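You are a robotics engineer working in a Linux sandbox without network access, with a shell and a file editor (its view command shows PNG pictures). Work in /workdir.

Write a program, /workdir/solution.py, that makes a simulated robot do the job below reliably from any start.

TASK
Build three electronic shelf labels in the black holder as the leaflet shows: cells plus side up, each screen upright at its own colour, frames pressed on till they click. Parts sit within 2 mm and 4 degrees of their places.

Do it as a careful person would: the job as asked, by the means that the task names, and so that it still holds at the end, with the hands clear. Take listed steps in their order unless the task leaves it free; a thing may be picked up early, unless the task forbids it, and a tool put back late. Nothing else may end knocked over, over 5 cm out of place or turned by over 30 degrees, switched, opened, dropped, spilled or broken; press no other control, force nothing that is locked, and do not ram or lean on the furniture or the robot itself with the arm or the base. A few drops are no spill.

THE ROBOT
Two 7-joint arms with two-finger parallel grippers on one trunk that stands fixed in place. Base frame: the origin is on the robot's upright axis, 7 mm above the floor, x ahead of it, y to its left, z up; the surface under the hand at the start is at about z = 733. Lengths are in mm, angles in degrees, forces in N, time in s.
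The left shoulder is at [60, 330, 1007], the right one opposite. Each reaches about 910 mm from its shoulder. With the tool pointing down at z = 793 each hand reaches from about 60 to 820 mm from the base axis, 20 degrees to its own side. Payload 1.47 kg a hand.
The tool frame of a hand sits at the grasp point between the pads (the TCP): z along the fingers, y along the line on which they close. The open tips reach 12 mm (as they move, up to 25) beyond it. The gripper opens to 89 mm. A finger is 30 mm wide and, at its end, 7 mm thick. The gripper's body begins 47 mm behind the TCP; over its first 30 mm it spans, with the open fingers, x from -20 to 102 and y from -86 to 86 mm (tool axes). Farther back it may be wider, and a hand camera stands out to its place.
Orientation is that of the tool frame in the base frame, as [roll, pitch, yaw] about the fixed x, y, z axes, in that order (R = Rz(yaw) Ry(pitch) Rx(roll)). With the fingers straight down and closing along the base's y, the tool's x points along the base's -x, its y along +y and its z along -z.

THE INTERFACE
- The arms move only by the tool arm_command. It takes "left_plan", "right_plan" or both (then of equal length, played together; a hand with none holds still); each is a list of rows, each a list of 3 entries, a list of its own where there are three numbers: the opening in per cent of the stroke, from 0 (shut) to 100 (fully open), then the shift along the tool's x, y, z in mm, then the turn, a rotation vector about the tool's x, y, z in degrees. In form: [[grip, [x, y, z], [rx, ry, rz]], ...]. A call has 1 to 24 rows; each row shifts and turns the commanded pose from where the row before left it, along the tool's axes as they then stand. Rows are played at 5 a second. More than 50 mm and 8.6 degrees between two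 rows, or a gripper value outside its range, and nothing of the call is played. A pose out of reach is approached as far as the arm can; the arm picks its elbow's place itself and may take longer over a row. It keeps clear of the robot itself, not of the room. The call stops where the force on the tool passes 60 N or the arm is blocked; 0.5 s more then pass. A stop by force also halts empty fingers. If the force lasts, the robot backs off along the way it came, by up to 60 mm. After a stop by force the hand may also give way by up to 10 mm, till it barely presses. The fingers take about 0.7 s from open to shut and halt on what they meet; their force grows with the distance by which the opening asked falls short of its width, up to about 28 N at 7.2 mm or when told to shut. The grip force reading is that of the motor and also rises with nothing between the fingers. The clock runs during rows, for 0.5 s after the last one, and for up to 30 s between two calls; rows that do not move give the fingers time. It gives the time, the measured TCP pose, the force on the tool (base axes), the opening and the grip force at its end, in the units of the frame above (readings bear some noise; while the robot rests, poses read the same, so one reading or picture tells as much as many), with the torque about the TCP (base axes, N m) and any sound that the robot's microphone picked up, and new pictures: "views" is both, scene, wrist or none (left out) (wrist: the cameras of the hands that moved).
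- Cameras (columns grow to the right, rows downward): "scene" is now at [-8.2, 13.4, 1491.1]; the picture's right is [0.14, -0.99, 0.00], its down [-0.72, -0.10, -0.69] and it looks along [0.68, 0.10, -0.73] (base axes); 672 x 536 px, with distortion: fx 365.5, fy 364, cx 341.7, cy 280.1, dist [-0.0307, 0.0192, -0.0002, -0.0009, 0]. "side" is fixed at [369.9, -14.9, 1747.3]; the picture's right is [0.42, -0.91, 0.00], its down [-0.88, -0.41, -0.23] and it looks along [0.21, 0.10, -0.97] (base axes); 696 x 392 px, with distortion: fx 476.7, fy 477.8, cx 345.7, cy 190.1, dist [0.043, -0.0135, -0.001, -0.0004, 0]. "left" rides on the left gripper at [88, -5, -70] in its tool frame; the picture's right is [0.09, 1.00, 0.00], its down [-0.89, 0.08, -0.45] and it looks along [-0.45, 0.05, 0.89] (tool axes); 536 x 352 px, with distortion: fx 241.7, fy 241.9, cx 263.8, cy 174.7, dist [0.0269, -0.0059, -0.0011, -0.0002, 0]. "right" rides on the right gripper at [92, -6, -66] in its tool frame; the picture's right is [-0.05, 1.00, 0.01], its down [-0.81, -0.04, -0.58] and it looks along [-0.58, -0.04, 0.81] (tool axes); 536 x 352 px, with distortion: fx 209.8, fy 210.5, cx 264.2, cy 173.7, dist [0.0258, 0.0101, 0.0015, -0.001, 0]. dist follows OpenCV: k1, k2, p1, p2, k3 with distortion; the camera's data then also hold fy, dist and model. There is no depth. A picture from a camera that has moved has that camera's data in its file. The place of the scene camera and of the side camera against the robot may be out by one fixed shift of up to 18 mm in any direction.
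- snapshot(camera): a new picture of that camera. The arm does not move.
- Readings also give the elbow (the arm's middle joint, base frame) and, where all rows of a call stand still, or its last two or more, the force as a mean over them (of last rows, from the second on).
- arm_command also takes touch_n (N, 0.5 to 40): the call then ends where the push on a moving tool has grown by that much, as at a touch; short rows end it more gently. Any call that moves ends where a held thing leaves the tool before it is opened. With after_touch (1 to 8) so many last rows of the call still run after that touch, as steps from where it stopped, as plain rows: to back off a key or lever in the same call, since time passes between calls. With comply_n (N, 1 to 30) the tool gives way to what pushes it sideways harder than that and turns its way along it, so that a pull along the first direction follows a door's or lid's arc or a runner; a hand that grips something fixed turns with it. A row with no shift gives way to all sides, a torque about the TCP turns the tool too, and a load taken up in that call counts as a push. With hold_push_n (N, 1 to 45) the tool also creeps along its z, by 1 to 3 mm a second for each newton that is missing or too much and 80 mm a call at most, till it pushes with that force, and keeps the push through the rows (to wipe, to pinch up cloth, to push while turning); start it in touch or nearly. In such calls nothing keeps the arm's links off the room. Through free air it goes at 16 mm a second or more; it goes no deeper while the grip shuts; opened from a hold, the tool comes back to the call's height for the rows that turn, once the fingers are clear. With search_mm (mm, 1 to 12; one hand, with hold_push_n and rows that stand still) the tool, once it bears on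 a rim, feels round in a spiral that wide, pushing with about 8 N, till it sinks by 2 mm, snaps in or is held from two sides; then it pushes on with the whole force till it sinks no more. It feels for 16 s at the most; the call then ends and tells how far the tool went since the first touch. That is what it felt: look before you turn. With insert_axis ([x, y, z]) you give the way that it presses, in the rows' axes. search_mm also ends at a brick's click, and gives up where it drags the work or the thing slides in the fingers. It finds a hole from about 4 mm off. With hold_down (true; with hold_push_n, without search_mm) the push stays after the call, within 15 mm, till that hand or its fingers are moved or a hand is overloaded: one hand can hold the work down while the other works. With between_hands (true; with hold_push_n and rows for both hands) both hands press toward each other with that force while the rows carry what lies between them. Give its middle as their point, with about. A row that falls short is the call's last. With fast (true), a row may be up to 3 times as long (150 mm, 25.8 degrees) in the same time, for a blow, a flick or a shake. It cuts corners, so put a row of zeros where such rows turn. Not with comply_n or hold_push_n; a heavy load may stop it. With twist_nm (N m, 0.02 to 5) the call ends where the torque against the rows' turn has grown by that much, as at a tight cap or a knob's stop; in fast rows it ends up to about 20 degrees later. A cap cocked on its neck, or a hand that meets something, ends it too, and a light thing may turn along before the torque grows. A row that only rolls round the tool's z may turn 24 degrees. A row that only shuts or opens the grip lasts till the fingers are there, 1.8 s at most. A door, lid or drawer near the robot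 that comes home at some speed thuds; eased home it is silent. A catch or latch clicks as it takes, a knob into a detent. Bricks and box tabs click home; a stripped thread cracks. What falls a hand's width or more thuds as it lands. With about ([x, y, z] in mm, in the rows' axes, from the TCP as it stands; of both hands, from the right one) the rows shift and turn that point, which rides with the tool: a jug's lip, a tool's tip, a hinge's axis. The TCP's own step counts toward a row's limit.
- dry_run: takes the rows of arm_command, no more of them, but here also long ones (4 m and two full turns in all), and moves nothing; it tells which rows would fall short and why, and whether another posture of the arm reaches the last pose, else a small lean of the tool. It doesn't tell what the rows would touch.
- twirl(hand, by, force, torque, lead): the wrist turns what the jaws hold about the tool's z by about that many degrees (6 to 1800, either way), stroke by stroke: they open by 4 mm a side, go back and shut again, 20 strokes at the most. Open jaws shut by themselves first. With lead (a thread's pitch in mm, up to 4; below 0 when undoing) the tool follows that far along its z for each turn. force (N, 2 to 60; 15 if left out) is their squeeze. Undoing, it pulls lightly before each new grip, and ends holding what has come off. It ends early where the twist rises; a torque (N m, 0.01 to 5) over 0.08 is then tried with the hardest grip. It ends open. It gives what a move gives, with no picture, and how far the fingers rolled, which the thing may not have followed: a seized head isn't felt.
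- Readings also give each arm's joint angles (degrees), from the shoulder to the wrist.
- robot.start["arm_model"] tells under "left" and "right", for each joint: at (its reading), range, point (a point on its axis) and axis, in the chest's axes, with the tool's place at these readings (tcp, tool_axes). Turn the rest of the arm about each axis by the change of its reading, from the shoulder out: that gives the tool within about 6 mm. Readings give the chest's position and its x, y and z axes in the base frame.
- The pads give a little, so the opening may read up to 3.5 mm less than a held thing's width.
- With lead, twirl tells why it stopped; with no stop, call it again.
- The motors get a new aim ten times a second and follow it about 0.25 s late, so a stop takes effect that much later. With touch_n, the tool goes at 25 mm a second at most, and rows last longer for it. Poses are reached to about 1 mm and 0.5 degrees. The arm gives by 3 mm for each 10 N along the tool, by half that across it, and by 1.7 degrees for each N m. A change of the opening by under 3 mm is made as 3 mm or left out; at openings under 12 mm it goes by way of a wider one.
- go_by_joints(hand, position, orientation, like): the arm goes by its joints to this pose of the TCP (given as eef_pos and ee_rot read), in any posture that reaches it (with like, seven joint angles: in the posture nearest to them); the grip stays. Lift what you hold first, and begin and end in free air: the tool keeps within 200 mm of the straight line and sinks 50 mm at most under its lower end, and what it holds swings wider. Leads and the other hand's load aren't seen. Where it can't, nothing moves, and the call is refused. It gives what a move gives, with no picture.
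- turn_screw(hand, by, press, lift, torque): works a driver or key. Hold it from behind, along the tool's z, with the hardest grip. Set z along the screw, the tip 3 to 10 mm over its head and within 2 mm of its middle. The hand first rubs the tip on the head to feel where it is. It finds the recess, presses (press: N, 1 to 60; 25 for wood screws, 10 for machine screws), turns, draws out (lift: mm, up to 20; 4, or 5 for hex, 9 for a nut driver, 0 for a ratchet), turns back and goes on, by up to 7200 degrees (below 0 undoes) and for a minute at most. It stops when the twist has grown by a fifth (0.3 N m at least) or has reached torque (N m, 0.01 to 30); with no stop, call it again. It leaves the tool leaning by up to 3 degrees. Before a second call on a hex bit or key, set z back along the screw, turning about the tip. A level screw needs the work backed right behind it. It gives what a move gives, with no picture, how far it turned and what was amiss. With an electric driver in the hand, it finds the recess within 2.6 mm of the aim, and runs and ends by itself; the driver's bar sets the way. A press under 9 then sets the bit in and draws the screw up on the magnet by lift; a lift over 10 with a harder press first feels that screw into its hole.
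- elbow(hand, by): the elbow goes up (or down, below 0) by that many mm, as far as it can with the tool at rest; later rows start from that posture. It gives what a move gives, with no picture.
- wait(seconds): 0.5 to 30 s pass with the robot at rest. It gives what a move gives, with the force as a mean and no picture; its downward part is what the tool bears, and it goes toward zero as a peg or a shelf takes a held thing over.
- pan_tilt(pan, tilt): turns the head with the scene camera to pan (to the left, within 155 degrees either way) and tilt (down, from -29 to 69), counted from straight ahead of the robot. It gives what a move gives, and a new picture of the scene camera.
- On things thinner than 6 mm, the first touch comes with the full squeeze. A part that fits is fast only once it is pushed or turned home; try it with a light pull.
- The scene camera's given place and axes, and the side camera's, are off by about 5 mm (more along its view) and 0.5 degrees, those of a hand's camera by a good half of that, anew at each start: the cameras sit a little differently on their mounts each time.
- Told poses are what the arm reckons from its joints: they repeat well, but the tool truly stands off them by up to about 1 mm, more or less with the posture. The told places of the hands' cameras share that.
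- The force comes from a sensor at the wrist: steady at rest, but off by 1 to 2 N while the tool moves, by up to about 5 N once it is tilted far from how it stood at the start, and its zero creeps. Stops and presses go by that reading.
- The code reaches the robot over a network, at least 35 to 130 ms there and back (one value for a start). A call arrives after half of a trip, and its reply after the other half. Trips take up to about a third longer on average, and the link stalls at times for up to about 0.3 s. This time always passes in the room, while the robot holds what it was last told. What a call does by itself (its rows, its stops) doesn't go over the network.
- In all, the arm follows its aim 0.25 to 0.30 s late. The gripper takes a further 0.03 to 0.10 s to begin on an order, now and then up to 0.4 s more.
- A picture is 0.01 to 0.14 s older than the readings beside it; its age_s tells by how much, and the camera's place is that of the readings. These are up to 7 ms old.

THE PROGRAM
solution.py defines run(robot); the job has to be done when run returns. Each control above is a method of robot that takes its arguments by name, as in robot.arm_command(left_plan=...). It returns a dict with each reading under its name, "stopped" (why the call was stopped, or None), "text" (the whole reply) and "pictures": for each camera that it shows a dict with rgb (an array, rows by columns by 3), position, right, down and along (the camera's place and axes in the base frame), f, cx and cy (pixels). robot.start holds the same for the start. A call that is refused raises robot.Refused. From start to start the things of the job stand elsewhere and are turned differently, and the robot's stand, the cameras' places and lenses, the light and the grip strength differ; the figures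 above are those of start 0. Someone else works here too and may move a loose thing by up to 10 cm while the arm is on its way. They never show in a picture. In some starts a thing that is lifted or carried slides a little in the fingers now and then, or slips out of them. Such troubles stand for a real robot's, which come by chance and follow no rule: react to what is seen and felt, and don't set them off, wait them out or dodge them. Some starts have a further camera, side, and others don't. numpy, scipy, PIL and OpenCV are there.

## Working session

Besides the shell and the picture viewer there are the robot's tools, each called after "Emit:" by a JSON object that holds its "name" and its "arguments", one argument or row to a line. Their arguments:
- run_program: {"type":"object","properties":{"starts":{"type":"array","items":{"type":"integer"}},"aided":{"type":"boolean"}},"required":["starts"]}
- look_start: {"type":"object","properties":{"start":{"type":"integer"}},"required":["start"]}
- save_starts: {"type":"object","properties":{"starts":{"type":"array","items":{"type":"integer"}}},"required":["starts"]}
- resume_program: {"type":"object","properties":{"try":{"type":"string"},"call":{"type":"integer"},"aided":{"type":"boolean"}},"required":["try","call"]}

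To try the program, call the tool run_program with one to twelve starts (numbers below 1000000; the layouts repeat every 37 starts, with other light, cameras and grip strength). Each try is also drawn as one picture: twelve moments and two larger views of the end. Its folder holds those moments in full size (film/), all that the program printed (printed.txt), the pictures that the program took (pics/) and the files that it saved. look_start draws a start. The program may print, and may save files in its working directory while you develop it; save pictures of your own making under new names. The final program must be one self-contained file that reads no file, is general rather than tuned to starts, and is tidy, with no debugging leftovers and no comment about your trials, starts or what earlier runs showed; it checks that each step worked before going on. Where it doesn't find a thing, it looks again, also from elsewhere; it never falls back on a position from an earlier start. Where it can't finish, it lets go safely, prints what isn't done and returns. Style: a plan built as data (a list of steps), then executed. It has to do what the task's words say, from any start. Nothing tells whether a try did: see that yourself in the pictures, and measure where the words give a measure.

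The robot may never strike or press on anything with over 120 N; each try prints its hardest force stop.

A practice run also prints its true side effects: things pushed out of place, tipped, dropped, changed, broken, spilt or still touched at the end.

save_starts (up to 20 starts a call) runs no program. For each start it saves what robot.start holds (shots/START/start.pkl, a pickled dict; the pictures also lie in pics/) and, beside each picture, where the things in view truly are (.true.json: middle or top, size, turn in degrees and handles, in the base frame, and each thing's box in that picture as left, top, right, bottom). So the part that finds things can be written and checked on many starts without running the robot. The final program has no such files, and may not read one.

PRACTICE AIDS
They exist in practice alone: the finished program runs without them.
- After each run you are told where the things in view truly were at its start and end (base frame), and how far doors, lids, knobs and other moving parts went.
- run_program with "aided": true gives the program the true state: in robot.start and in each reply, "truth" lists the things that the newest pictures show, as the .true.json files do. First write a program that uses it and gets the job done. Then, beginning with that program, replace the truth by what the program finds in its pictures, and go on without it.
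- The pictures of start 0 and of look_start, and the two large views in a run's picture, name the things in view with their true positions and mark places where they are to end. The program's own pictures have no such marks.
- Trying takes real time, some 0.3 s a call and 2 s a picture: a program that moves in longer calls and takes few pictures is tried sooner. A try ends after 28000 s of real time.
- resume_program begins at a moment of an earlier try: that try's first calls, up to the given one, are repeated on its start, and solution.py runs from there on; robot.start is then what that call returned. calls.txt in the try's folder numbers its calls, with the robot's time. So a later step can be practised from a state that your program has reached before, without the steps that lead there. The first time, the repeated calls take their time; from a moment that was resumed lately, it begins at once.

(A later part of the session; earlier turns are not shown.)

```bash
cd /workdir && cat solution.py | sed -n 1,520p
```

```text
"""Build three electronic shelf labels in the black holder.

The hands work leaning forward: that lengthens their reach, makes the hand
cameras look down, and lets the low corners of the fingers (the "nip") hold
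flat parts by their upper edge. Parts are found and measured by fitting edge
models to the pictures. Lengths are in mm, angles in degrees, forces in N.
"""
from collections import namedtuple
from contextlib import contextmanager
from itertools import product

import cv2
import numpy as np
from scipy import fft
from scipy.ndimage import gaussian_filter, gaussian_filter1d, maximum_filter
from scipy.optimize import least_squares, linear_sum_assignment
from scipy.spatial.transform import Rotation

UP = np.array([0.0, 0.0, 1.0])


class Setback(Exception):
    """Something did not go as planned; the step looks again and retries."""


# ---------------------------------------------------------------- geometry

def turn(vector):
    return Rotation.from_rotvec(vector, degrees=True).as_matrix()


def turn_vector(matrix):
    return Rotation.from_matrix(matrix).as_rotvec(degrees=True)


def spin(angle):
    cos, sin = np.cos(np.radians(angle)), np.sin(np.radians(angle))
    return np.array([[cos, -sin, 0], [sin, cos, 0], [0, 0, 1]])


def toward(heading):
    return spin(heading)[:, 0]


def heading_of(vector):
    return float(np.degrees(np.arctan2(vector[1], vector[0])))


def wrap(angle, period=360.0):
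    return (angle + period / 2) % period - period / 2


def apart(a, b):
    """Distance of two points as seen from above."""
    return float(np.hypot(a[0] - b[0], a[1] - b[1]))


class Pose:
    """A position with three axes."""

    def __init__(self, at, axes=np.eye(3)):
        self.at, self.axes = np.array(at, float), np.array(axes, float)

    def __call__(self, points):
        return np.asarray(points, float) @ self.axes.T + self.at

    def __matmul__(self, other):
        return Pose(self(other.at), self.axes @ other.axes)

    def inverse(self):
        return Pose(-self.at @ self.axes, self.axes.T)

    def shifted(self, by):
        return Pose(self.at + by, self.axes)

    def spun(self, angle):
        return Pose(self.at, self.axes @ spin(angle))

    def levelled(self):
        return Pose(self.at, spin(self.yaw))

    def blended(self, other, share):
        """The pose this share of the way to the other."""
        change = self.inverse() @ other
        return self @ Pose(share * change.at, turn(share * turn_vector(change.axes)))

    @property
    def yaw(self):
        return heading_of(self.axes[:, 0])

    @property
    def tilt(self):
        return float(np.degrees(np.arccos(np.clip(self.axes[2, 2], -1, 1))))


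# ---------------------------------------------------------------- the hand's shape

STROKE = 88.7
FINGER_HALF_WIDTH = 15.0


def tip_length(opening):
    """How far the finger tips stand beyond the TCP; they swing on 55 mm links."""
    return np.sqrt(55.0 ** 2 - (35.5 - (STROKE - opening) / 2) ** 2) - 29.7


def leaning(heading, lean):
    """Tool axes with the camera toward heading and the tips leaning that way."""
    return spin(heading) @ np.diag([1.0, -1.0, -1.0]) @ turn([0, lean, 0])


def nip(opening):
    """The point between the fingers' low corners, in the tool's axes."""
    return np.array([-FINGER_HALF_WIDTH, 0, tip_length(opening)])


def nip_at(point, heading, lean, opening):
    """The tool pose that puts the nip at this point."""
    axes = leaning(heading, lean)
    return Pose(point - axes @ nip(opening), axes)


def tool_heading(tool):
    return heading_of(tool.axes[:, 1]) + 90


def tool_pose(reading, side):
    axes = Rotation.from_euler('xyz', reading[side + '_ee_rot'], degrees=True).as_matrix()
    return Pose(reading[side + '_eef_pos'], axes)


# ---------------------------------------------------------------- the parts' shapes
# Proportions only: all are multiplied by the scale measured on the holder.
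# A part's origin is the middle of its top face (for the shell: of its deck).

LIGHT, DARK, YELLOW, ANY, RED_LINE = range(5)
BAYS = (-1, 0, 1)
BAY_PITCH = 95.2
POCKET_OFFSET = 14.3
STRIP_OFFSET = -35.0
PANEL_OFFSET = -3.8


def edge(start, end, z, cue, weight=1.0, wall=0.0):
    """Rows of point, outward normal, cue, weight and the height of the wall below; the inside lies to the left."""
    start, end = np.array(start, float), np.array(end, float)
    length = np.linalg.norm(end - start)
    along = (end - start) / length
    count = max(1, round(length / 4))
    return [[*(start + along * length * (i + 0.5) / count), z, along[1], -along[0], 0, cue, weight, wall]
            for i in range(count)]


def rectangle(x, y, width, depth, z, cue, weight=1.0, wall=0.0, hole=False):
    corners = [(x + sx * width / 2, y + sy * depth / 2) for sx, sy in ((-1, -1), (1, -1), (1, 1), (-1, 1))]
    if hole:
        corners.reverse()
    return [row for i in range(4) for row in edge(corners[i - 1], corners[i], z, cue, weight, wall)]


def circle(x, radius, z, cue, weight=1.0, wall=0.0):
    return [[x + radius * np.cos(a), radius * np.sin(a), z, np.cos(a), np.sin(a), 0, cue, weight, wall]
            for a in np.arange(20) * np.pi / 10]


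Shape = namedtuple('Shape', 'name length width height period edges')

STRIP = Shape('strip', 80.4, 15.4, 0.0, 180, np.array(rectangle(0, 0, 80.4, 15.4, 0, LIGHT)))
HOLDER = Shape('holder', 295.0, 79.0, 8.0, 360, np.array(
    [row for bay in (-1, 0, 1) for row in rectangle(bay * BAY_PITCH, STRIP_OFFSET, 80.4, 15.4, 0, LIGHT)]
    + edge((147.5, -44), (147.5, -14), 0, DARK) + edge((147.5, 14), (147.5, 35), 0, DARK)
    + edge((-147.5, 35), (-147.5, 14), 0, DARK) + edge((-147.5, -14), (-147.5, -44), 0, DARK)
    + edge((147.5, 35), (-147.5, 35), 0, DARK, 0.5)))
SHELL = Shape('shell', 74.0, 42.0, 8.4, 180, np.array(
    rectangle(0, 0, 74, 42, 0, ANY, 0.5, wall=8.4)
    + [row for x in (-POCKET_OFFSET, POCKET_OFFSET)
       for row in rectangle(x, 0, 4.6, 15.8, -5, YELLOW) + circle(x, 12.9, -0.5, ANY, 0.15)]))
CELL = Shape('cell', 24.5, 24.5, 5.0, 0, np.array(
    circle(0, 8.75, 0, RED_LINE) + circle(0, 12.25, -0.5, ANY, 0.1)))
DISC = CELL._replace(name='disc', edges=np.array(circle(0, 12.25, -0.5, ANY)))  # a cell's plain minus side
SCREEN = Shape('screen', 60.0, 30.0, 5.0, 360, np.array(
    rectangle(0, PANEL_OFFSET, 55.6, 18.1, 0, LIGHT) + rectangle(0, 0, 60, 30, 0, DARK, 0.3)))
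FRAME = Shape('frame', 74.0, 42.0, 8.2, 180, np.array(
    rectangle(0, 0, 73.6, 41.7, -0.2, LIGHT, wall=8.4)
    + rectangle(0, 0, 55.2, 25.1, -1.7, LIGHT, wall=0.6, hole=True)))


def silhouette(shape, pose, eye):
    """The shape as it shows from eye: walls that face the eye end at their foot."""
    edges = shape.edges.copy()
    edges[:, 2] -= edges[:, 8] * (((pose.inverse()(eye) - edges[:, :3]) * edges[:, 3:6]).sum(1) > 0)
    return shape._replace(edges=edges)


def corners(shape, pose, scale, margin=1.0):
    """The corners of the box that holds a part."""
    half = np.array([shape.length, shape.width]) * scale / 2 + margin
    return pose([(*half * signs, z) for signs in product((-1, 1), (-1, 1)) for z in (0, -shape.height * scale)])

# ---------------------------------------------------------------- seeing

class View:
    """One picture with its camera. mount corrects the camera's told place and turn."""

    def __init__(self, picture, mount=np.zeros(6), tool=None, opening=STROKE):
        self.rgb = np.asarray(picture['rgb'], np.float32)
        u, _, vt = np.linalg.svd(np.array([picture[k] for k in ('right', 'down', 'along')], float).T)
        self.told = Pose(picture['position'], u @ vt)
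        self.camera = self.told @ Pose(mount[:3], turn(mount[3:]))
        self.focal = np.array([picture['f'], picture.get('fy', picture['f'])])
        self.centre = np.array([picture['cx'], picture['cy']])
        self.dist = np.array(picture.get('dist', np.zeros(5)), float)
        self.tool = tool
        self.clear = np.zeros(self.rgb.shape[:2], np.float32)
        self.clear[2:-2, 2:-2] = 1
        if tool is not None:
            self._hide_fingers(opening)

    def _hide_fingers(self, opening):
        tip = tip_length(opening)
        for side in (-1, 1):
            self.hide(self.tool([(x, side * (opening / 2 + y), z) for x in (-17, 17)
                                 for y, z in ((-0.5, tip), (9, tip), (-0.5, -35), (22, -35))]))

    def hide(self, points):
        """Disregard what lies behind the body that these points span."""
        cv2.fillConvexPoly(self.clear, cv2.convexHull(np.round(self.project(points)).astype(np.int32)), 0)

    def project(self, points):
        local = (points - self.camera.at) @ self.camera.axes
        depth = np.maximum(local[..., 2], 1.0)
        x, y = local[..., 0] / depth, local[..., 1] / depth
        k1, k2, p1, p2, k3 = self.dist
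        r2 = np.minimum(x * x + y * y, 3.0)
        gain = 1 + r2 * (k1 + r2 * (k2 + r2 * k3))
        cross = 2 * np.clip(x * y, -3, 3)
        bent = np.stack([x * gain + p1 * cross + p2 * (r2 + 2 * np.minimum(x * x, 3)),
                         y * gain + p2 * cross + p1 * (r2 + 2 * np.minimum(y * y, 3))], -1)
        return bent * self.focal + self.centre

    def sample(self, points):
        """Colours at a 2D array of points, and whether each is in plain view."""
        where = self.project(points).astype(np.float32)
        colours = cv2.remap(self.rgb, where, None, cv2.INTER_CUBIC, borderMode=cv2.BORDER_REPLICATE)
        return np.maximum(colours, 0), cv2.remap(self.clear, where, None, cv2.INTER_LINEAR) > 0.99

    def pixel_size(self, point):
        return max(float((point - self.camera.at) @ self.camera.axes[:, 2]), 50.0) / self.focal[0]


def cues(colours):
    """Lightness, yellowness and redness."""
    r, g, b = np.moveaxis(colours + 8, -1, 0)
    return r, 2 * (r - b) / (r + b), 2 * (r - g) / (r + g)


def trace_edges(view, shape, pose, scale, reach):
    """Search across each model edge; give the pixels found, their trust and visibility."""
    points = pose(shape.edges[:, :3] * scale)
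    normals = shape.edges[:, 3:6] @ pose.axes.T
    tangents = np.cross(pose.axes[:, 2], normals)
    pixel = view.pixel_size(pose.at)
    step, margin = pixel / 4, 10
    half = int(max(reach, 1.5 * pixel) / step) + 1
    offsets = np.arange(-half - margin, half + margin + 1) * step
    lines = points[:, None] + offsets[:, None] * normals[:, None]
    samples = [view.sample(lines + aside * tangents[:, None]) for aside in (-1.1, -0.55, 0, 0.55, 1.1)]
    visible = samples[2][1][:, half + margin - 7:half + margin + 8].all(1)
    visible &= (shape.edges[:, 6] != DARK) | (((view.camera.at - points) * normals).sum(1) < 0)
    light, yellow, red = cues(np.mean([colours for colours, _ in samples], 0))
    light = light / light.mean(1, keepdims=True)
    light, yellow = (-8 * gaussian_filter1d(c, 3.0, order=1) for c in (light, yellow))
    answers = np.array([light, -light, yellow, np.hypot(light, yellow), -50 * gaussian_filter1d(red, 4.0, order=2)])
    rows = np.arange(len(points))
    answer = answers[shape.edges[:, 6].astype(int), rows][:, margin:-margin]
    best = answer.argmax(1)
    inner = np.clip(best, 1, 2 * half - 1)
    before, peak, after = (answer[rows, inner + k] for k in (-1, 0, 1))
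    shift = (inner - half + np.clip((after - before) / np.maximum(4 * peak - 2 * (before + after), 1e-9), -1, 1)) * step
    strength = np.maximum(peak, 0) * (best == inner) * visible
    return view.project(points + shift[:, None] * normals), strength ** 2 / (strength ** 2 + 0.05 ** 2), visible


Fit = namedtuple('Fit', 'pose scale quality support')
LEVEL = (5, 5, 8, 0, 0, 5)
FREE = (5, 5, 8, 8, 8, 5)


def fit(view, shape, guess, scale, freedom=LEVEL, reach=3.0, scale_freedom=0.0):
    """Refine a pose on the picture's edges. freedom: how far it may be off along and about x, y, z."""
    shape = silhouette(shape, guess, view.camera.at)
    spread = np.array([*freedom, scale_freedom], float)
    loose = np.flatnonzero(spread)
    weights = shape.edges[:, 7]
    glare = np.array([0.3, -0.3, 0.3, 0, 0])[shape.edges[:, 6].astype(int)]

    def unpack(values):
        change = np.zeros(7)
        change[loose] = values * spread[loose]
        return guess @ Pose(change[:3], turn(change[3:6])), scale + change[6]

    def pixels(values, along=0.0):
        pose, size = unpack(values)
        return view.project(pose(shape.edges[:, :3] * size + along * np.cross(UP, shape.edges[:, 3:6])))

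    solved = np.zeros(len(loose) + 1)
    for span, tolerance in ((reach, reach), (reach, 1.5), (reach * 0.6, 0.8), (1.3, 0.4), (1.0, 0.3)):
        values = solved[:-1]
        found, trust, visible = trace_edges(view, shape, *unpack(values), span)
        here = pixels(values)
        tangent = pixels(values, 0.5) - here
        across = tangent[:, ::-1] * (-1, 1) / np.maximum(np.linalg.norm(tangent, axis=1, keepdims=True), 1e-9)
        slopes = np.array([((pixels(values + 1e-3 * unit) - here) * across).sum(1) / 1e-3
                           for unit in np.eye(len(loose))] + [glare]).T
        wanted = ((found - here) * across).sum(1) + slopes[:, :-1] @ values
        for _ in range(6):
            miss = wanted - slopes @ solved
            weighted = slopes.T * (weights * trust / (1 + (miss / tolerance) ** 2) ** 2 / 0.3 ** 2)
            solved = np.linalg.solve(weighted @ slopes + np.eye(len(solved)), weighted @ wanted)
    agreed = weights * trust / (1 + (miss / 0.7) ** 4)
    pose, size = unpack(solved[:-1])
    return Fit(pose, size, agreed.sum() / max(weights @ visible, 0.4 * weights.sum()), agreed.sum() / weights.sum())


def locate(view, shape, guess, scale):
    """The best fit near a guess; a tilt is believed only where it fits much better."""
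    tilted = fit(view, shape, fit(view, shape, guess, scale, FREE, 4).pose, scale, FREE, 4)
    level = max((fit(view, shape, pose.levelled(), scale, LEVEL, 4) for pose in (guess, tilted.pose)),
                key=lambda found: found.quality)
    return tilted if tilted.quality > level.quality + 0.1 else level


def edge_fields(colours):
    """For each cue, the edges' outward normals as complex numbers (squared where they have no sign)."""
    def unit(field, floor):
        return field / np.hypot(abs(field), floor)

    light, yellow, red = cues(colours)
    light, yellow = (-gaussian_filter(c, 0.9, (1, 0)) - 1j * gaussian_filter(c, 0.9, (0, 1))
                     for c in (np.log(light), yellow))
    xx, xy, yy = (gaussian_filter(red, 1.1, order) for order in ((2, 0), (1, 1), (0, 2)))
    return (unit(light, 0.03), unit(-light, 0.03), unit(yellow, 0.03),
            unit(light ** 2 + yellow ** 2, 0.0006), unit(yy - xx - 2j * xy, 0.01))


def rough_poses(view, shape, middle, extent, scale, count):
    """The level poses within extent of middle at which the shape's edges match best."""
    step = 1.6 if shape.period else 1.2
    size = fft.next_fast_len(int(2 * (extent + 50) / step))
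    ticks = (np.arange(size) - size / 2) * step
    grid = middle + np.stack(np.broadcast_arrays(ticks[:, None], ticks, 0), -1)
    colours, visible = view.sample(grid)
    fields = edge_fields(colours)
    spectra = {cue: fft.fft2((fields[cue] * visible).astype(np.complex64))
               for cue in set(shape.edges[:, 6].astype(int))}
    best, best_yaw = np.zeros((size, size)), np.zeros((size, size))
    for yaw in np.arange(0, max(shape.period, 1), 6):
        total = 0
        for cue, spectrum in spectra.items():
            edges = shape.edges[shape.edges[:, 6] == cue]
            cells = np.round(-edges[:, :3] @ spin(yaw).T * scale / step).astype(int)
            normals = (edges[:, 3] - 1j * edges[:, 4]) * np.exp(-1j * np.radians(yaw))
            kernel = np.zeros((size, size), np.complex64)
            np.add.at(kernel, (cells[:, 0], cells[:, 1]), edges[:, 7] * normals ** (1 if cue < ANY else 2))
            total = total + spectrum * fft.fft2(kernel)
        score = fft.ifft2(total).real / shape.edges[:, 7].sum()
        best_yaw[score > best] = yaw
        best = np.maximum(best, score)
    peaks = (best == maximum_filter(best, int(16 / step))) & (best > 0.2) & (np.hypot(ticks[:, None], ticks) < extent)
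    order = np.argsort(-best[peaks])[:count]
    return [Pose(at, spin(yaw)) for at, yaw in zip(grid[peaks][order], best_yaw[peaks][order])]


def patch(view, pose, scale, xs, ys):
    """The colours of a rectangle on a part's top."""
    points = np.stack(np.broadcast_arrays(np.linspace(*xs, 40)[:, None], np.linspace(*ys, 8), 0), -1)
    return view.sample(pose(points * scale))[0]


def unevenness(colours):
    """How much the lightness varies over a patch, an even slope aside."""
    light = cues(colours)[0]
    return (light + np.flip(light)).std() / (2 * light.mean())


def whiteness(view, colours):
    """How light a patch is against the lightest things in the picture."""
    return colours[..., 1].mean() / np.percentile(view.rgb[..., 1], 99)


HUES = {'white': (0.05, 0.0), 'yellow': (0.85, 0.15), 'red': (0.6, 0.55)}


def hue_misses(colours):
    """How far these colours are from each of the hues."""
    return np.linalg.norm(np.subtract(cues(np.median(colours, (0, 1)))[1:], list(HUES.values())), axis=1)


def colour_of(view, shape, pose, scale):
    """A screen's colour; other parts have none."""
    return list(HUES)[hue_misses(patch(view, pose, scale, (-25, -3), (1.3, 3.5))).argmin()] if shape is SCREEN else None


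def strip_colours(sightings):
    """The colour of each bay's strip, from those (view, holder fit) pairs in which all of it shows."""
    misses = {bay: [] for bay in BAYS}
    for bay, (view, (holder, scale, _, _)) in product(BAYS, sightings):
        strip = holder @ Pose((bay * BAY_PITCH * scale, STRIP_OFFSET * scale, 0))
        if view.sample(strip(STRIP.edges[None, :, :3] * scale))[1].all():
            misses[bay].append(hue_misses(patch(view, strip, scale, (-38, 38), (-6, 6))))
    if not all(misses.values()):
        raise Setback('one of the coloured strips does not show')
    _, hues = linear_sum_assignment([np.median(misses[bay], 0) for bay in BAYS])
    return {bay: list(HUES)[hue] for bay, hue in zip(BAYS, hues)}


def half_turned(screen, scale):
    """A screen's pose after half a turn about the middle of its coloured panel."""
    return screen @ Pose((0, 2 * PANEL_OFFSET * scale, 0), spin(180))


def looks_right(view, shape, found):
    """Whether a fit's top is a cell's grey, a frame's white, or a screen's with its lettered header at the far side.

    A frame with a clear outline passes in shadow too.
    """
    def shade(xs, ys):
        return patch(view, found.pose, found.scale, xs, ys).mean((0, 1))

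    if not shape.period:
        top = patch(view, found.pose, found.scale, (-7, 7), (-7, 7))
        _, yellow, red = cues(top)
        plain = unevenness(top) < 0.045 and red.std() < 0.025
        return abs(yellow.mean()) < 0.33 and abs(red.mean()) < 0.27 and (plain or shape is CELL)
    if shape is FRAME:
        return found.quality > 0.8 or all(whiteness(view, shade((-30, 30), ys)) > 0.72 for ys in ((-19, -15), (15, 19)))
    if shape is SCREEN:
        panel, letters = shade((-25, -3), (1.3, 3.5))[0], shade((-18, 18), (7.7, 10.7))[0]
        corner = max(shade(xs, (7.7, 13.2))[0] for xs in ((-27, -22), (22, 27)))
        return corner < 0.65 * panel and letters > corner + 0.18 * panel
    return True


def search_cells(view, middle, extent, scale, count):
    """Discs, rated by their outline and their red ring, which fades with distance and counts less in glare."""
    fits = []
    for pose in (pose for shape in (CELL, DISC) for pose in rough_poses(view, shape, middle, extent, scale, count)):
        ring, disc = (fit(view, shape, pose, scale, (2, 2, 1, 0, 0, 0), 2) for shape in (CELL, DISC))
        clearer = max(ring, disc, key=lambda found: found.quality)
        glaring = clearer is disc and whiteness(view, patch(view, disc.pose, scale, (-6, 6), (-6, 6))) > 0.7
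        share = 0.28 if glaring else 0.5
        fits.append(clearer._replace(quality=share * ring.quality + (1 - share) * disc.quality))
    return fits


def search(view, shape, middle, extent, scale, count, astray):
    """Fits of the shape around middle. A part that is astray may lie at any height or slant."""
    if shape is CELL:
        fits = search_cells(view, middle, extent, scale, count)
    else:
        fits = [fit(view, shape, pose, scale, (5, 5, 1, 0, 0, 5))
                for pose in rough_poses(view, shape, middle, extent, scale, count)]
    if shape is SCREEN:
        fits += [fit(view, shape, half_turned(found.pose, scale), scale) for found in fits]
    if astray:
        fits += [locate(view, shape, found.pose, scale) for found in fits if found.quality > 0.3]
    return [found for found in fits if found.support > 0.45 and abs(found.pose.at[2] - middle[2]) < 15
            and looks_right(view, shape, found)]


def open_ways(view, point, scale):
    """The headings from a cell at this point, first those in which the bare table lies next to it."""
    def shades(colours):
        light, yellow, red = cues(colours)
        return np.stack([0.3 * np.log(light), yellow, red], -1)

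    table = shades(np.median(view.rgb, (0, 1)))
    return sorted(range(0, 360, 20), key=lambda heading: np.mean(
        abs(shades(patch(view, Pose(point, spin(heading)), scale, (15, 45), (-10, 10))) - table)))


def search_holder(view, middle):
    """The best fit of the holder, grown from any of its strips."""
    fits = []
    for scale in (0.92, 1.0, 1.08):
        for pose in rough_poses(view, STRIP, middle, 330, scale, 4):
            strip = fit(view, STRIP, pose, scale, (5, 5, 0, 0, 0, 5), 4, 0.06)
            axes = spin(wrap(strip.pose.yaw - heading_of(pose.at) + 90, 180) + heading_of(pose.at) - 90)
            for bay in (-1, 0, 1) if strip.quality > 0.6 else ():
                guess = Pose(strip.pose.at - axes @ (bay * BAY_PITCH, STRIP_OFFSET, 0) * strip.scale, axes)
                fits.append(fit(view, HOLDER, guess, strip.scale, (5, 5, 0, 0, 0, 2), 4, 0.03))
    return max(fits, key=lambda found: found.support, default=None)


def solve_mount(sightings, plate_height):
    """Camera mount, holder pose and scale from (view, holder fit) pairs and the felt plate height."""
    first = sightings[0][1]

    def unpack(values):
        return values[:6], Pose(first.pose.at + values[6:9], spin(first.pose.yaw + values[9])), first.scale + values[10]

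    def misses(values):
        mount, holder, scale = unpack(values)
        found = [mount / (3, 3, 5, 0.3, 0.3, 0.3)]
        if plate_height is not None:
            found.append([(holder.at[2] - plate_height) / 0.2])
        for view, seen in sightings:
            relative = view.told.inverse() @ seen.pose
            pose = view.told @ Pose(mount[:3], turn(mount[3:])) @ Pose(relative.at * scale / seen.scale, relative.axes)
            found += [(pose.at - holder.at) / 0.5, turn_vector(holder.axes.T @ pose.axes)[1:] / (0.2, 0.1)]
        return np.concatenate(found)

    return unpack(least_squares(misses, np.zeros(11), loss='soft_l1', f_scale=2).x)

# ---------------------------------------------------------------- moving

WRIST_OFFSET = (76.0, 247.0)
WRIST_RANGE = (170.0, 638.0)
REST_POSTURE = (-15, -19, -4, 121, -1, 77, -19)
ARM_YIELD = (0.00216, 0.00216, 0.002)
```

```bash
cd /workdir && cat solution.py | sed -n 520,1000p
```

```text
ARM_YIELD = (0.00216, 0.00216, 0.002)
WRIST_YIELD = 0.105
STILL = [0.0, 0.0, 0.0]


class Hand:
    """One arm. aim is the pose that the robot's next rows start from."""

    def __init__(self, robot, side):
        self.robot, self.side = robot, side
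        self.outward = 1 if side == 'left' else -1
        chest = Pose(robot.start['chest position'], np.transpose(robot.start['chest axes']))
        self.shoulder = chest(robot.start['arm_model'][side]['point'][0])
        self.rest = Pose(self.shoulder + (360, 130 * self.outward, 50), leaning(0, 0))
        self.reading = robot.start
        self.aim = self.pose
        self.lens = self.pose.inverse()(robot.start['pictures'][side]['position'])
        self.asked_opening = min(self.opening, STROKE)
        self.mount = np.zeros(6)
        self.holder = None
        self.clicks = 0

    @property
    def pose(self):
        return tool_pose(self.reading, self.side)

    @property
    def opening(self):
        return self.reading[self.side + '_opening']

    @property
    def force(self):
        return np.array(self.reading[self.side + '_wrist_force'])

    @property
    def resting(self):
        return np.linalg.norm(self.pose.at - self.rest.at) < 5

    def stretch(self, pose):
        """Distance from shoulder to wrist with the tool at this pose."""
        arm = pose.at - WRIST_OFFSET[1] * pose.axes[:, 2] - self.shoulder
        axial = arm @ pose.axes[:, 2]
        return float(np.hypot(np.sqrt(max(arm @ arm - axial ** 2, 0)) - WRIST_OFFSET[0], axial))

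    def bearing(self, pose):
        return heading_of(pose.at - self.shoulder)

    def twist(self, pose):
        """Roughly the last joint's angle at this pose."""
        return wrap(tool_heading(pose) - self.bearing(pose))

    def within_reach(self, pose):
        """The pose, drawn in or pushed out as far as the arm needs."""
        outward = toward(self.bearing(pose))
        for _ in range(200):
            stretch = self.stretch(pose)
            if WRIST_RANGE[0] <= stretch <= WRIST_RANGE[1]:
                break
            pose = pose.shifted(outward * (3 if stretch < WRIST_RANGE[0] else -3))
        return pose

    def lens_at(self, point, heading, lean=30):
        """The tool pose that brings the camera as near to this point as it can come."""
        axes = leaning(heading, lean)
        return self.within_reach(Pose(point - axes @ self.lens, axes))

    def overhead(self, pose):
        """The pose raised to the height at which the hand travels over everything."""
        return self.within_reach(pose.shifted(UP * max(self.rest.at[2] - 70 - pose.at[2], 0)))

    def _row(self, shift=STILL, rotation=STILL):
        return [100 * self.asked_opening / STROKE, list(shift), list(rotation)]

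    def _rows(self, goals, step, angle_step=8.0):
        rows, last = [], self.aim
        for goal in goals:
            start = last
            swing = self.twist(goal) - self.twist(start) + wrap(self.bearing(goal) - self.bearing(start))
            if abs(wrap(swing)) < 10:
                swing = wrap(swing)
            nod = turn_vector((spin(swing) @ start.axes).T @ goal.axes)
            way = goal.at - start.at
            count = 1 + int(max(np.linalg.norm(way) / step, (abs(swing) + np.linalg.norm(nod)) / angle_step))
            for share in np.arange(1, count + 1) / count:
                pose = Pose(start.at + share * way, spin(share * swing) @ start.axes @ turn(share * nod))
                change, last = last.inverse() @ pose, pose
                rows.append(self._row(change.at.tolist(), turn_vector(change.axes).tolist()))
        return rows

    def _play(self, rows, **options):
        for first in range(0, len(rows), 24):
            self.reading = self.robot.arm_command(**{self.side + '_plan': rows[first:first + 24]}, **options)
            self.clicks += any(word in str(self.reading.get('heard')) for word in ('snap', 'click'))
            if self.reading['stopped']:
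                self.aim = self.pose
                return False
        return True

    def can_follow(self, goals):
        reply = self.robot.dry_run(**{self.side + '_plan': self._rows(goals, 1000, 60)[:24]})
        return self.side + ' hand would fall short' not in reply

    def try_move(self, *goals, step=40.0, **options):
        """Pass through the goals; False if the hand was stopped or fell short."""
        if not self._play(self._rows(goals, step), **options):
            return False
        goal = goals[-1]
        miss, skew = self.pose.at - goal.at, turn_vector(self.pose.axes @ goal.axes.T)
        arrived = np.linalg.norm(miss) < 5
        share = 0.3 if np.linalg.norm(miss) < 1.5 else 1.0
        self.aim = Pose(goal.at + share * miss, turn(share * skew) @ goal.axes)
        return arrived

    def move(self, *goals, **options):
        """Pass through the goals, with a second go at the last one if the hand merely fell short."""
        if self.try_move(*goals, **options):
            return
        if self.reading['stopped'] or not self.try_move(goals[-1], **options):
            raise Setback(self.reading['stopped'] or f'the {self.side} hand fell short')

    def settle(self, goal, tolerance):
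        """Every move ends a little off; hop until one ends close to the goal."""
        for hop in range(12):
            if np.linalg.norm((self.pose.at - goal.at) * (1, 1, 0.4)) < tolerance * (1 + hop / 12):
                return
            self.move(goal.shifted(3 * UP), goal, step=3.5)

    def feel_down(self, goal, force=3.0):
        """Sink slowly till the hand or its load touches; how far above the goal that is."""
        self.try_move(goal, step=1.0, touch_n=force)
        return self.pose.at[2] - goal.at[2]

    def draw(self, shift):
        """Draw what the finger tips touch along, with a light push."""
        start = self.aim
        self.try_move(start.shifted(-2 * UP), start.shifted(shift - 2.5 * UP), start.shifted(shift), step=1.0)

    def _load(self, pose, force):
        """Push straight down with the tool, which is held up at pose. The arm yields about its shoulder."""
        arm = pose.at - self.shoulder
        moment = np.cross(UP, arm) * force / 1000
        aim = Pose(pose.at + np.cross(moment, arm) * ARM_YIELD - 2 * UP, turn(moment * WRIST_YIELD) @ pose.axes)
        rows, self.aim = self._rows([aim], 12), aim
        return self._play(rows)

    def bear_down(self, forces, travel):
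        """Push the held part down ever harder, till it clicks or the pads slide, and ease off."""
        start, clicks = self.pose, self.clicks
        for force in forces:
            free = self._load(start, force)
            if not free or self.clicks > clicks or start.at[2] - self.pose.at[2] > travel:
                break
        self.try_move(start.shifted((self.pose.at - start.at) * UP), step=12)

    def press(self, force):
        """Push down once with the finger tips and come back. Tips that have slid apart are opened first."""
        start = self.pose
        self._load(start, force)
        if self.opening > self.asked_opening + 7:
            self.set_opening(self.opening + 10)
        self.try_move(start.shifted(UP), step=15)

    def pause(self, rows=2):
        self._play([self._row()] * rows)

    def set_opening(self, opening):
        self.asked_opening = float(np.clip(opening, 0, STROKE))
        self.pause()

    def look(self):
        self.pause(1)
        picture = self.robot.snapshot(camera=self.side)['pictures'][self.side]
        return View(picture, self.mount, self.pose, self.opening)

    def retire(self):
        """Go to the resting place, and undo the joints' drift toward their limits there."""
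        above = self.overhead(self.aim)
        wound = max(abs(self.twist(above)), abs(self.reading[self.side + '_joint angles'][6])) > 110
        self.try_move(self.aim.shifted(25 * UP), above, Pose(self.rest.at, above.axes) if wound else self.rest)
        drift = np.abs(np.subtract(self.reading[self.side + '_joint angles'], REST_POSTURE)).max()
        if drift > 20 and self.pose.at[2] > self.rest.at[2] - 80:
            angles = Rotation.from_matrix(self.rest.axes).as_euler('xyz', degrees=True)
            try:
                self.reading = self.robot.go_by_joints(hand=self.side, position=self.rest.at.tolist(),
                                                       orientation=angles.tolist(), like=list(REST_POSTURE))
                self.aim = self.pose
            except self.robot.Refused:
                self.try_move(self.rest)


# ---------------------------------------------------------------- choosing how to carry

Leg = namedtuple('Leg', 'cost hand shape grip width start end')
GRIP_DEPTH = {'shell': 5.5, 'cell': 5.0, 'disc': 5.0, 'screen': 4.5, 'frame': 5.5}
LEANS = (0, 10, 15, 20, 25, 30, 35, 42)
USUAL_LEAN = 20
LENGTHWISE, CROSSWISE = (0, 180), (90, 270)
STOPOVER_COST = 8.0


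def grip_pose(shape, width, lean):
    """The tool in a part's axes, with the pads' patches of contact centred on the part."""
    depth, slope = GRIP_DEPTH[shape.name], np.radians(lean)
    along = np.linspace(0, 2 * FINGER_HALF_WIDTH, 31)
    setback = np.average(along, weights=np.maximum(depth - along * np.sin(slope), 0)) * np.cos(slope)
    if lean and not shape.period:
        setback = 4.0
        depth += setback * np.tan(slope)
    return nip_at(np.array([0, -setback, -depth]), 90, lean, width)


def stand_off(tool, rise):
    """The pose behind and above, from which the camera has a clear view of what the tool would take."""
    return tool.shifted(rise * UP - 50 * toward(tool_heading(tool)))


def strain(hand, tool):
    """How awkward this pose is for the arm; infinite if it is out of reach."""
    far, near, twist = hand.stretch(tool.shifted(15 * UP)), hand.stretch(stand_off(tool, 25)), abs(hand.twist(tool))
    if far > WRIST_RANGE[1] or near < WRIST_RANGE[0] or twist > 155:
        return np.inf
    return (max(far - 590, 0) / 25) ** 2 + (max(250 - near, 0) / 45) ** 2 + (twist / 110) ** 2


def legs(hands, shape, scale, start, end, sides=LENGTHWISE, best_lean=USUAL_LEAN):
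    """All ways to take a part from start to end in one grasp, cheapest first."""
    found = []
    for hand, lean, side in product(hands, LEANS[shape is SHELL:], sides if shape.period else (0,)):
        width = scale * (shape.width if side % 180 else shape.length)
        grip = Pose(STILL, spin(side)) @ grip_pose(shape, width, lean)
        cost = ((lean - best_lean) / 12) ** 2 + (3 if side % 180 else 0)
        chosen = []
        for pose, may_flip in ((start, False), (end, shape.period == 180)):
            turns = {0: 0, 180: 0} if may_flip else {0: 0} if shape.period else {0: 0, -15: 0.5, 15: 0.5, -30: 2, 30: 2}
            price, angle = min((strain(hand, pose.spun(angle) @ grip) + extra, angle) for angle, extra in turns.items())
            cost += price
            chosen.append(pose.spun(angle))
            if np.isinf(cost):
                break
        else:
            found.append(Leg(cost, hand, shape, grip, width, *chosen))
    return sorted(found, key=lambda leg: leg.cost)


def stopover_legs(hands, shape, scale, start, seat, spots, sides):
    """First legs to a spot where the part can be set down and grasped anew, cheapest first."""
    found = []
    for spot, angle in product(spots, range(0, 360, 30)):
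        stop = Pose(spot, spin(start.yaw + angle))
        onward = legs(hands, shape, scale, stop, seat)
        if onward and (angle or apart(spot, start.at) > 20):
            extra = STOPOVER_COST + onward[0].cost + abs(wrap(angle, 180)) / 45
            found += [leg._replace(cost=leg.cost + extra) for leg in legs(hands, shape, scale, start, stop, sides)[:2]]
    return sorted(found, key=lambda leg: leg.cost)


def upending_legs(hands, scale, spots):
    """Ways to grasp a cell at a spot with the hand leaning far, and to stand it on its rim there; cheapest first."""
    width = DISC.width * scale
    grip = nip_at(np.array([0, 3, -DISC.height]), 90, 68, width)
    found = []
    for hand, spot, yaw in product(hands, spots, range(0, 360, 20)):
        start = Pose(spot, spin(yaw))
        end = start @ Pose(width / 2 * UP, turn((-93, 0, 0)))
        found.append(Leg(strain(hand, start @ grip) + strain(hand, end @ grip), hand, DISC, grip, width, start, end))
    return sorted((leg for leg in found if np.isfinite(leg.cost)), key=lambda leg: leg.cost)


# ---------------------------------------------------------------- what lies where

Seat = namedtuple('Seat', 'kind bay pocket')
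Part = namedtuple('Part', 'pose colour quality')
LAYERS = ('shell', 'cell', 'screen', 'frame')
SHAPES = {shape.name: shape for shape in (SHELL, CELL, DISC, SCREEN, FRAME)}
SEATS = [Seat(kind, bay, pocket) for kind in LAYERS for bay in BAYS for pocket in ((-1, 1) if kind == 'cell' else (0,))]
SEAT_HEIGHT = {'shell': 8.4, 'cell': 8.1, 'screen': 13.6, 'frame': 17.2}
RIM_HEIGHT = 12.0
STAND_HEIGHT = 12.0
HEIGHTS = (-3.0, 4.5, STAND_HEIGHT, 19.0)
CANDIDATES = {'shell': 8, 'cell': 12, 'disc': 8, 'screen': 20, 'frame': 8}
LIKELY, SURE = 0.58, 0.67


class Bench:
    """The holder, the loose parts and the hands that have been measured against the holder."""

    def __init__(self, robot):
        self.hands = [Hand(robot, side) for side in ('left', 'right')]
        self.ready = []
        self.holder, self.scale = None, 1.0
        self.colours = {}
        self.surveys = 0
        self.loose = {kind: [] for kind in SHAPES}
        self.filled = set()
        self.free_spots = []
        self.mirages = []

    @property
    def table_height(self):
        return self.holder.at[2] - HOLDER.height * self.scale

    def seat_pose(self, seat, holder=None):
        place = np.array([seat.bay * BAY_PITCH + seat.pocket * POCKET_OFFSET, 0, SEAT_HEIGHT[seat.kind]])
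        return (holder or self.holder) @ Pose(place * self.scale)

    def built_in(self, shape):
        return [self.seat_pose(seat).at for seat in self.filled if seat.kind == shape.name]

    def colour_for(self, seat):
        return self.colours[seat.bay] if seat.kind == 'screen' else None

    def on_holder(self, point):
        x, y, _ = self.holder.inverse()(point) / self.scale
        return abs(x) < HOLDER.length / 2 and abs(y) < HOLDER.width / 2

    def on_stand(self, point):
        return point[2] > self.holder.at[2] + STAND_HEIGHT - 4.5 and not self.on_holder(point)

    def clear_hands(self, but=None):
        for hand in self.hands:
            if hand is not but and not hand.resting:
                hand.retire()

    def find_holder(self):
        """Look down from place after place until the holder shows, and from a second viewpoint too."""
        left, right = self.hands
        for x, (hand, y) in product((640, 500, 740), ((right, -130), (right, -450), (left, 150), (left, 480))):
            sightings = []
            while len(sightings) < 2:
                hand.move(hand.lens_at(np.array([x, y, hand.shoulder[2] + 125]), 0))
                view = hand.look()
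                found = search_holder(view, view.camera.at - 385 * UP)
                if found is None or found.support < 0.55:
                    break
                sightings.append((view, found))
                y += np.copysign(110, found.pose.at[1] - y)
            if len(sightings) == 2 and apart(sightings[0][1].pose.at, found.pose.at) < 30:
                _, self.holder, self.scale = solve_mount(sightings, None)
                return
            hand.retire()
        raise Setback('the holder is not to be seen')

    def calibrate(self, side):
        """Measure a hand's camera mount, the holder and the parts' scale: by views from all round and one touch."""
        hand = next(hand for hand in self.hands if hand.side == side)
        ahead = self.holder.yaw + 90
        touches = [nip_at(self.holder((bay * BAY_PITCH * self.scale, -5, 0)), ahead, lean, 30)
                   for lean, bay in product((USUAL_LEAN, 30, 40), (0, -1, 1))]
        touch = min(touches, key=lambda pose: round(min(strain(hand, pose), 99)))
        if np.isinf(strain(hand, touch)):
            return
        hand.set_opening(STROKE)
        sightings = []
        for place, swing, lean in (((0, -60, 340), 0, 30), ((-110, -40, 240), 0, 30), ((110, -40, 240), 0, 30),
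                                   ((30, -60, 200), 45, 30), ((-30, -60, 200), -45, 30), ((0, 10, 170), 0, 15)):
            hand.move(hand.lens_at(self.holder(place), ahead + swing, lean))
            view = hand.look()
            found = fit(view, HOLDER, self.holder, self.scale, (8, 8, 8, 0, 2, 3), 9)
            if found.quality > 0.8:
                sightings.append((view, found))
        if len(sightings) < 4:
            raise Setback('the holder does not show clearly')
        self.colours = self.colours or strip_colours(sightings)
        _, holder, _ = solve_mount(sightings, None)
        touch = touch.shifted(holder.at - self.holder.at)
        hand.set_opening(30)
        hand.move(touch.shifted(40 * UP), touch.shifted(14 * UP))
        if hand.feel_down(touch.shifted(-10 * UP), 2) < 1.5:
            raise Setback('the holder is not to be felt')
        hand.mount, holder, scale = solve_mount(sightings, hand.pose(nip(30))[2] + 0.2)
        hand.holder = holder
        self.ready.append(hand)
        share = 1 / len(self.ready)
        self.holder = self.holder.blended(holder, share)
        self.scale += share * (scale - self.scale)

    def view_over(self, point, height, hand=None):
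        """A picture from this height over the holder's plate, straight above the point, and the hand that took it."""
        hand = hand or min(self.ready, key=lambda hand: apart(hand.shoulder, point))
        self.clear_hands(but=hand)
        goal = hand.lens_at(np.append(point[:2], self.holder.at[2] + height), self.holder.yaw + 90, 25)
        way = [hand.overhead(hand.aim), hand.overhead(goal)] if apart(hand.aim.at, goal.at) > 120 else []
        hand.asked_opening = STROKE
        hand.move(*way, goal)
        return hand.look(), hand

    def survey(self, *kinds):
        """Look over the whole work place for parts of these kinds, from other viewpoints each time."""
        if not self.ready:
            raise Setback('neither hand reaches the holder')
        shift = 45 * toward(-110 * self.surveys) * (self.surveys > 0)
        self.surveys += 1
        views = [self.view_over(self.holder(shift + (x, y, 0)), 320)[0]
                 for x, y in ((-190, 0), (-170, -190), (0, -170), (170, -190), (190, 0))]
        self.clear_hands()
        for kind in kinds:
            self.loose[kind] = []
            usual = STAND_HEIGHT if kind in ('cell', 'screen') else 0
            for view in views:
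                self.take_stock(view, SHAPES[kind], view.camera.at, 290, (usual,) if self.surveys == 1 else HEIGHTS)

    def take_stock(self, view, shape, middle, extent, heights=HEIGHTS):
        """Remember the parts of this shape that a view shows around middle, other than those built in."""
        seated = [view.project(at) for at in self.built_in(shape)]
        count, astray = CANDIDATES[shape.name] + len(seated), heights is HEIGHTS
        for height in heights:
            level = np.append(middle[:2], self.holder.at[2] + height)
            for pose, _, quality, _ in search(view, shape, level, extent, self.scale, count, astray):
                suspect = self.on_holder(pose.at) or any(apart(pose.at, at) < 15 for at in self.mirages)
                gaps = [apart(view.project(pose.at), pixel) * view.pixel_size(pose.at) for pixel in seated]
                if quality > (SURE if suspect else LIKELY) and all(gap > 0.18 * shape.length for gap in gaps):
                    self.remember(shape, Part(pose, colour_of(view, shape, pose, self.scale), quality))

    def remember(self, shape, part):
        """Add a part to the known ones; of two sightings in one place the clearer one counts."""
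        kept = []
        for known in sorted(self.loose[shape.name] + [part], key=lambda known: -known.quality):
            if all(apart(known.pose.at, other.pose.at) > 0.8 * shape.width for other in kept):
                kept.append(known)
        self.loose[shape.name] = kept

    def forget(self, shape, point):
        self.loose[shape.name] = [part for part in self.loose[shape.name] if apart(part.pose.at, point) > 8]


# ---------------------------------------------------------------- handling

CARRY_HEIGHT = 28.0
HOVER = 10.0
CLOSE_LOOK = 160.0
FINGER_PLAY = 11.0


class Handler(Bench):
    """Picks parts up, watches them in the fingers and sets them down."""

    def __init__(self, robot):
        super().__init__(robot)
        self.held, self.held_part = None, None
        self.balks, self.jaw_heading = 0, 0.0

    def carried(self, tool, width):
        """The tool pose raised so that its load clears the other parts."""
        return tool.shifted(max(self.holder.at[2] + CARRY_HEIGHT - tool(nip(width))[2], 12) * UP)

    def lookout(self, tool, width):
        return stand_off(self.carried(tool, width), 0)

    def over_rim(self, hand, tool, width, gap):
        """The tool pose raised or lowered so that the finger tips are just above the shells' rims."""
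        return tool.shifted((hand.holder.at[2] + RIM_HEIGHT * self.scale + gap - tool(nip(width))[2]) * UP)

    def astray(self, pose):
        return self.on_holder(pose.at) or pose.tilt > 5

    def lies_flat(self, shape, pose):
        """Whether this is a thin part with no room for the finger tips under it."""
        return shape.height < 6 and not self.on_stand(pose.at)

    def feasible(self, leg):
        take, put = leg.start @ leg.grip, leg.end @ leg.grip
        first, second = self.lookout(take, leg.width), self.lookout(put, leg.width)
        return leg.hand.can_follow([leg.hand.overhead(first), first, take, self.carried(take, leg.width), second, put])

    def shows(self, view, shape, found, colour):
        return looks_right(view, shape, found) and colour_of(view, shape, found.pose, self.scale) == colour

    def look_around(self, point, hand, *shapes):
        view, _ = self.view_over(point, CLOSE_LOOK + 50, hand)
        for shape in shapes:
            self.take_stock(view, shape, point, 150)

    def approach(self, part, leg):
        """Come close over the part, looking from afar and from near; give its pose. If it has gone, look around."""
        hand, shape = leg.hand, leg.shape
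        lookout = self.lookout(leg.start @ leg.grip, leg.width)
        hand.asked_opening = min(leg.width + FINGER_PLAY, STROKE)
        hand.move(hand.overhead(lookout), lookout)
        view = hand.look()
        far = locate(view, shape, leg.start, self.scale)
        built_in = any(np.linalg.norm(at - far.pose.at) < 4 for at in self.built_in(shape))
```

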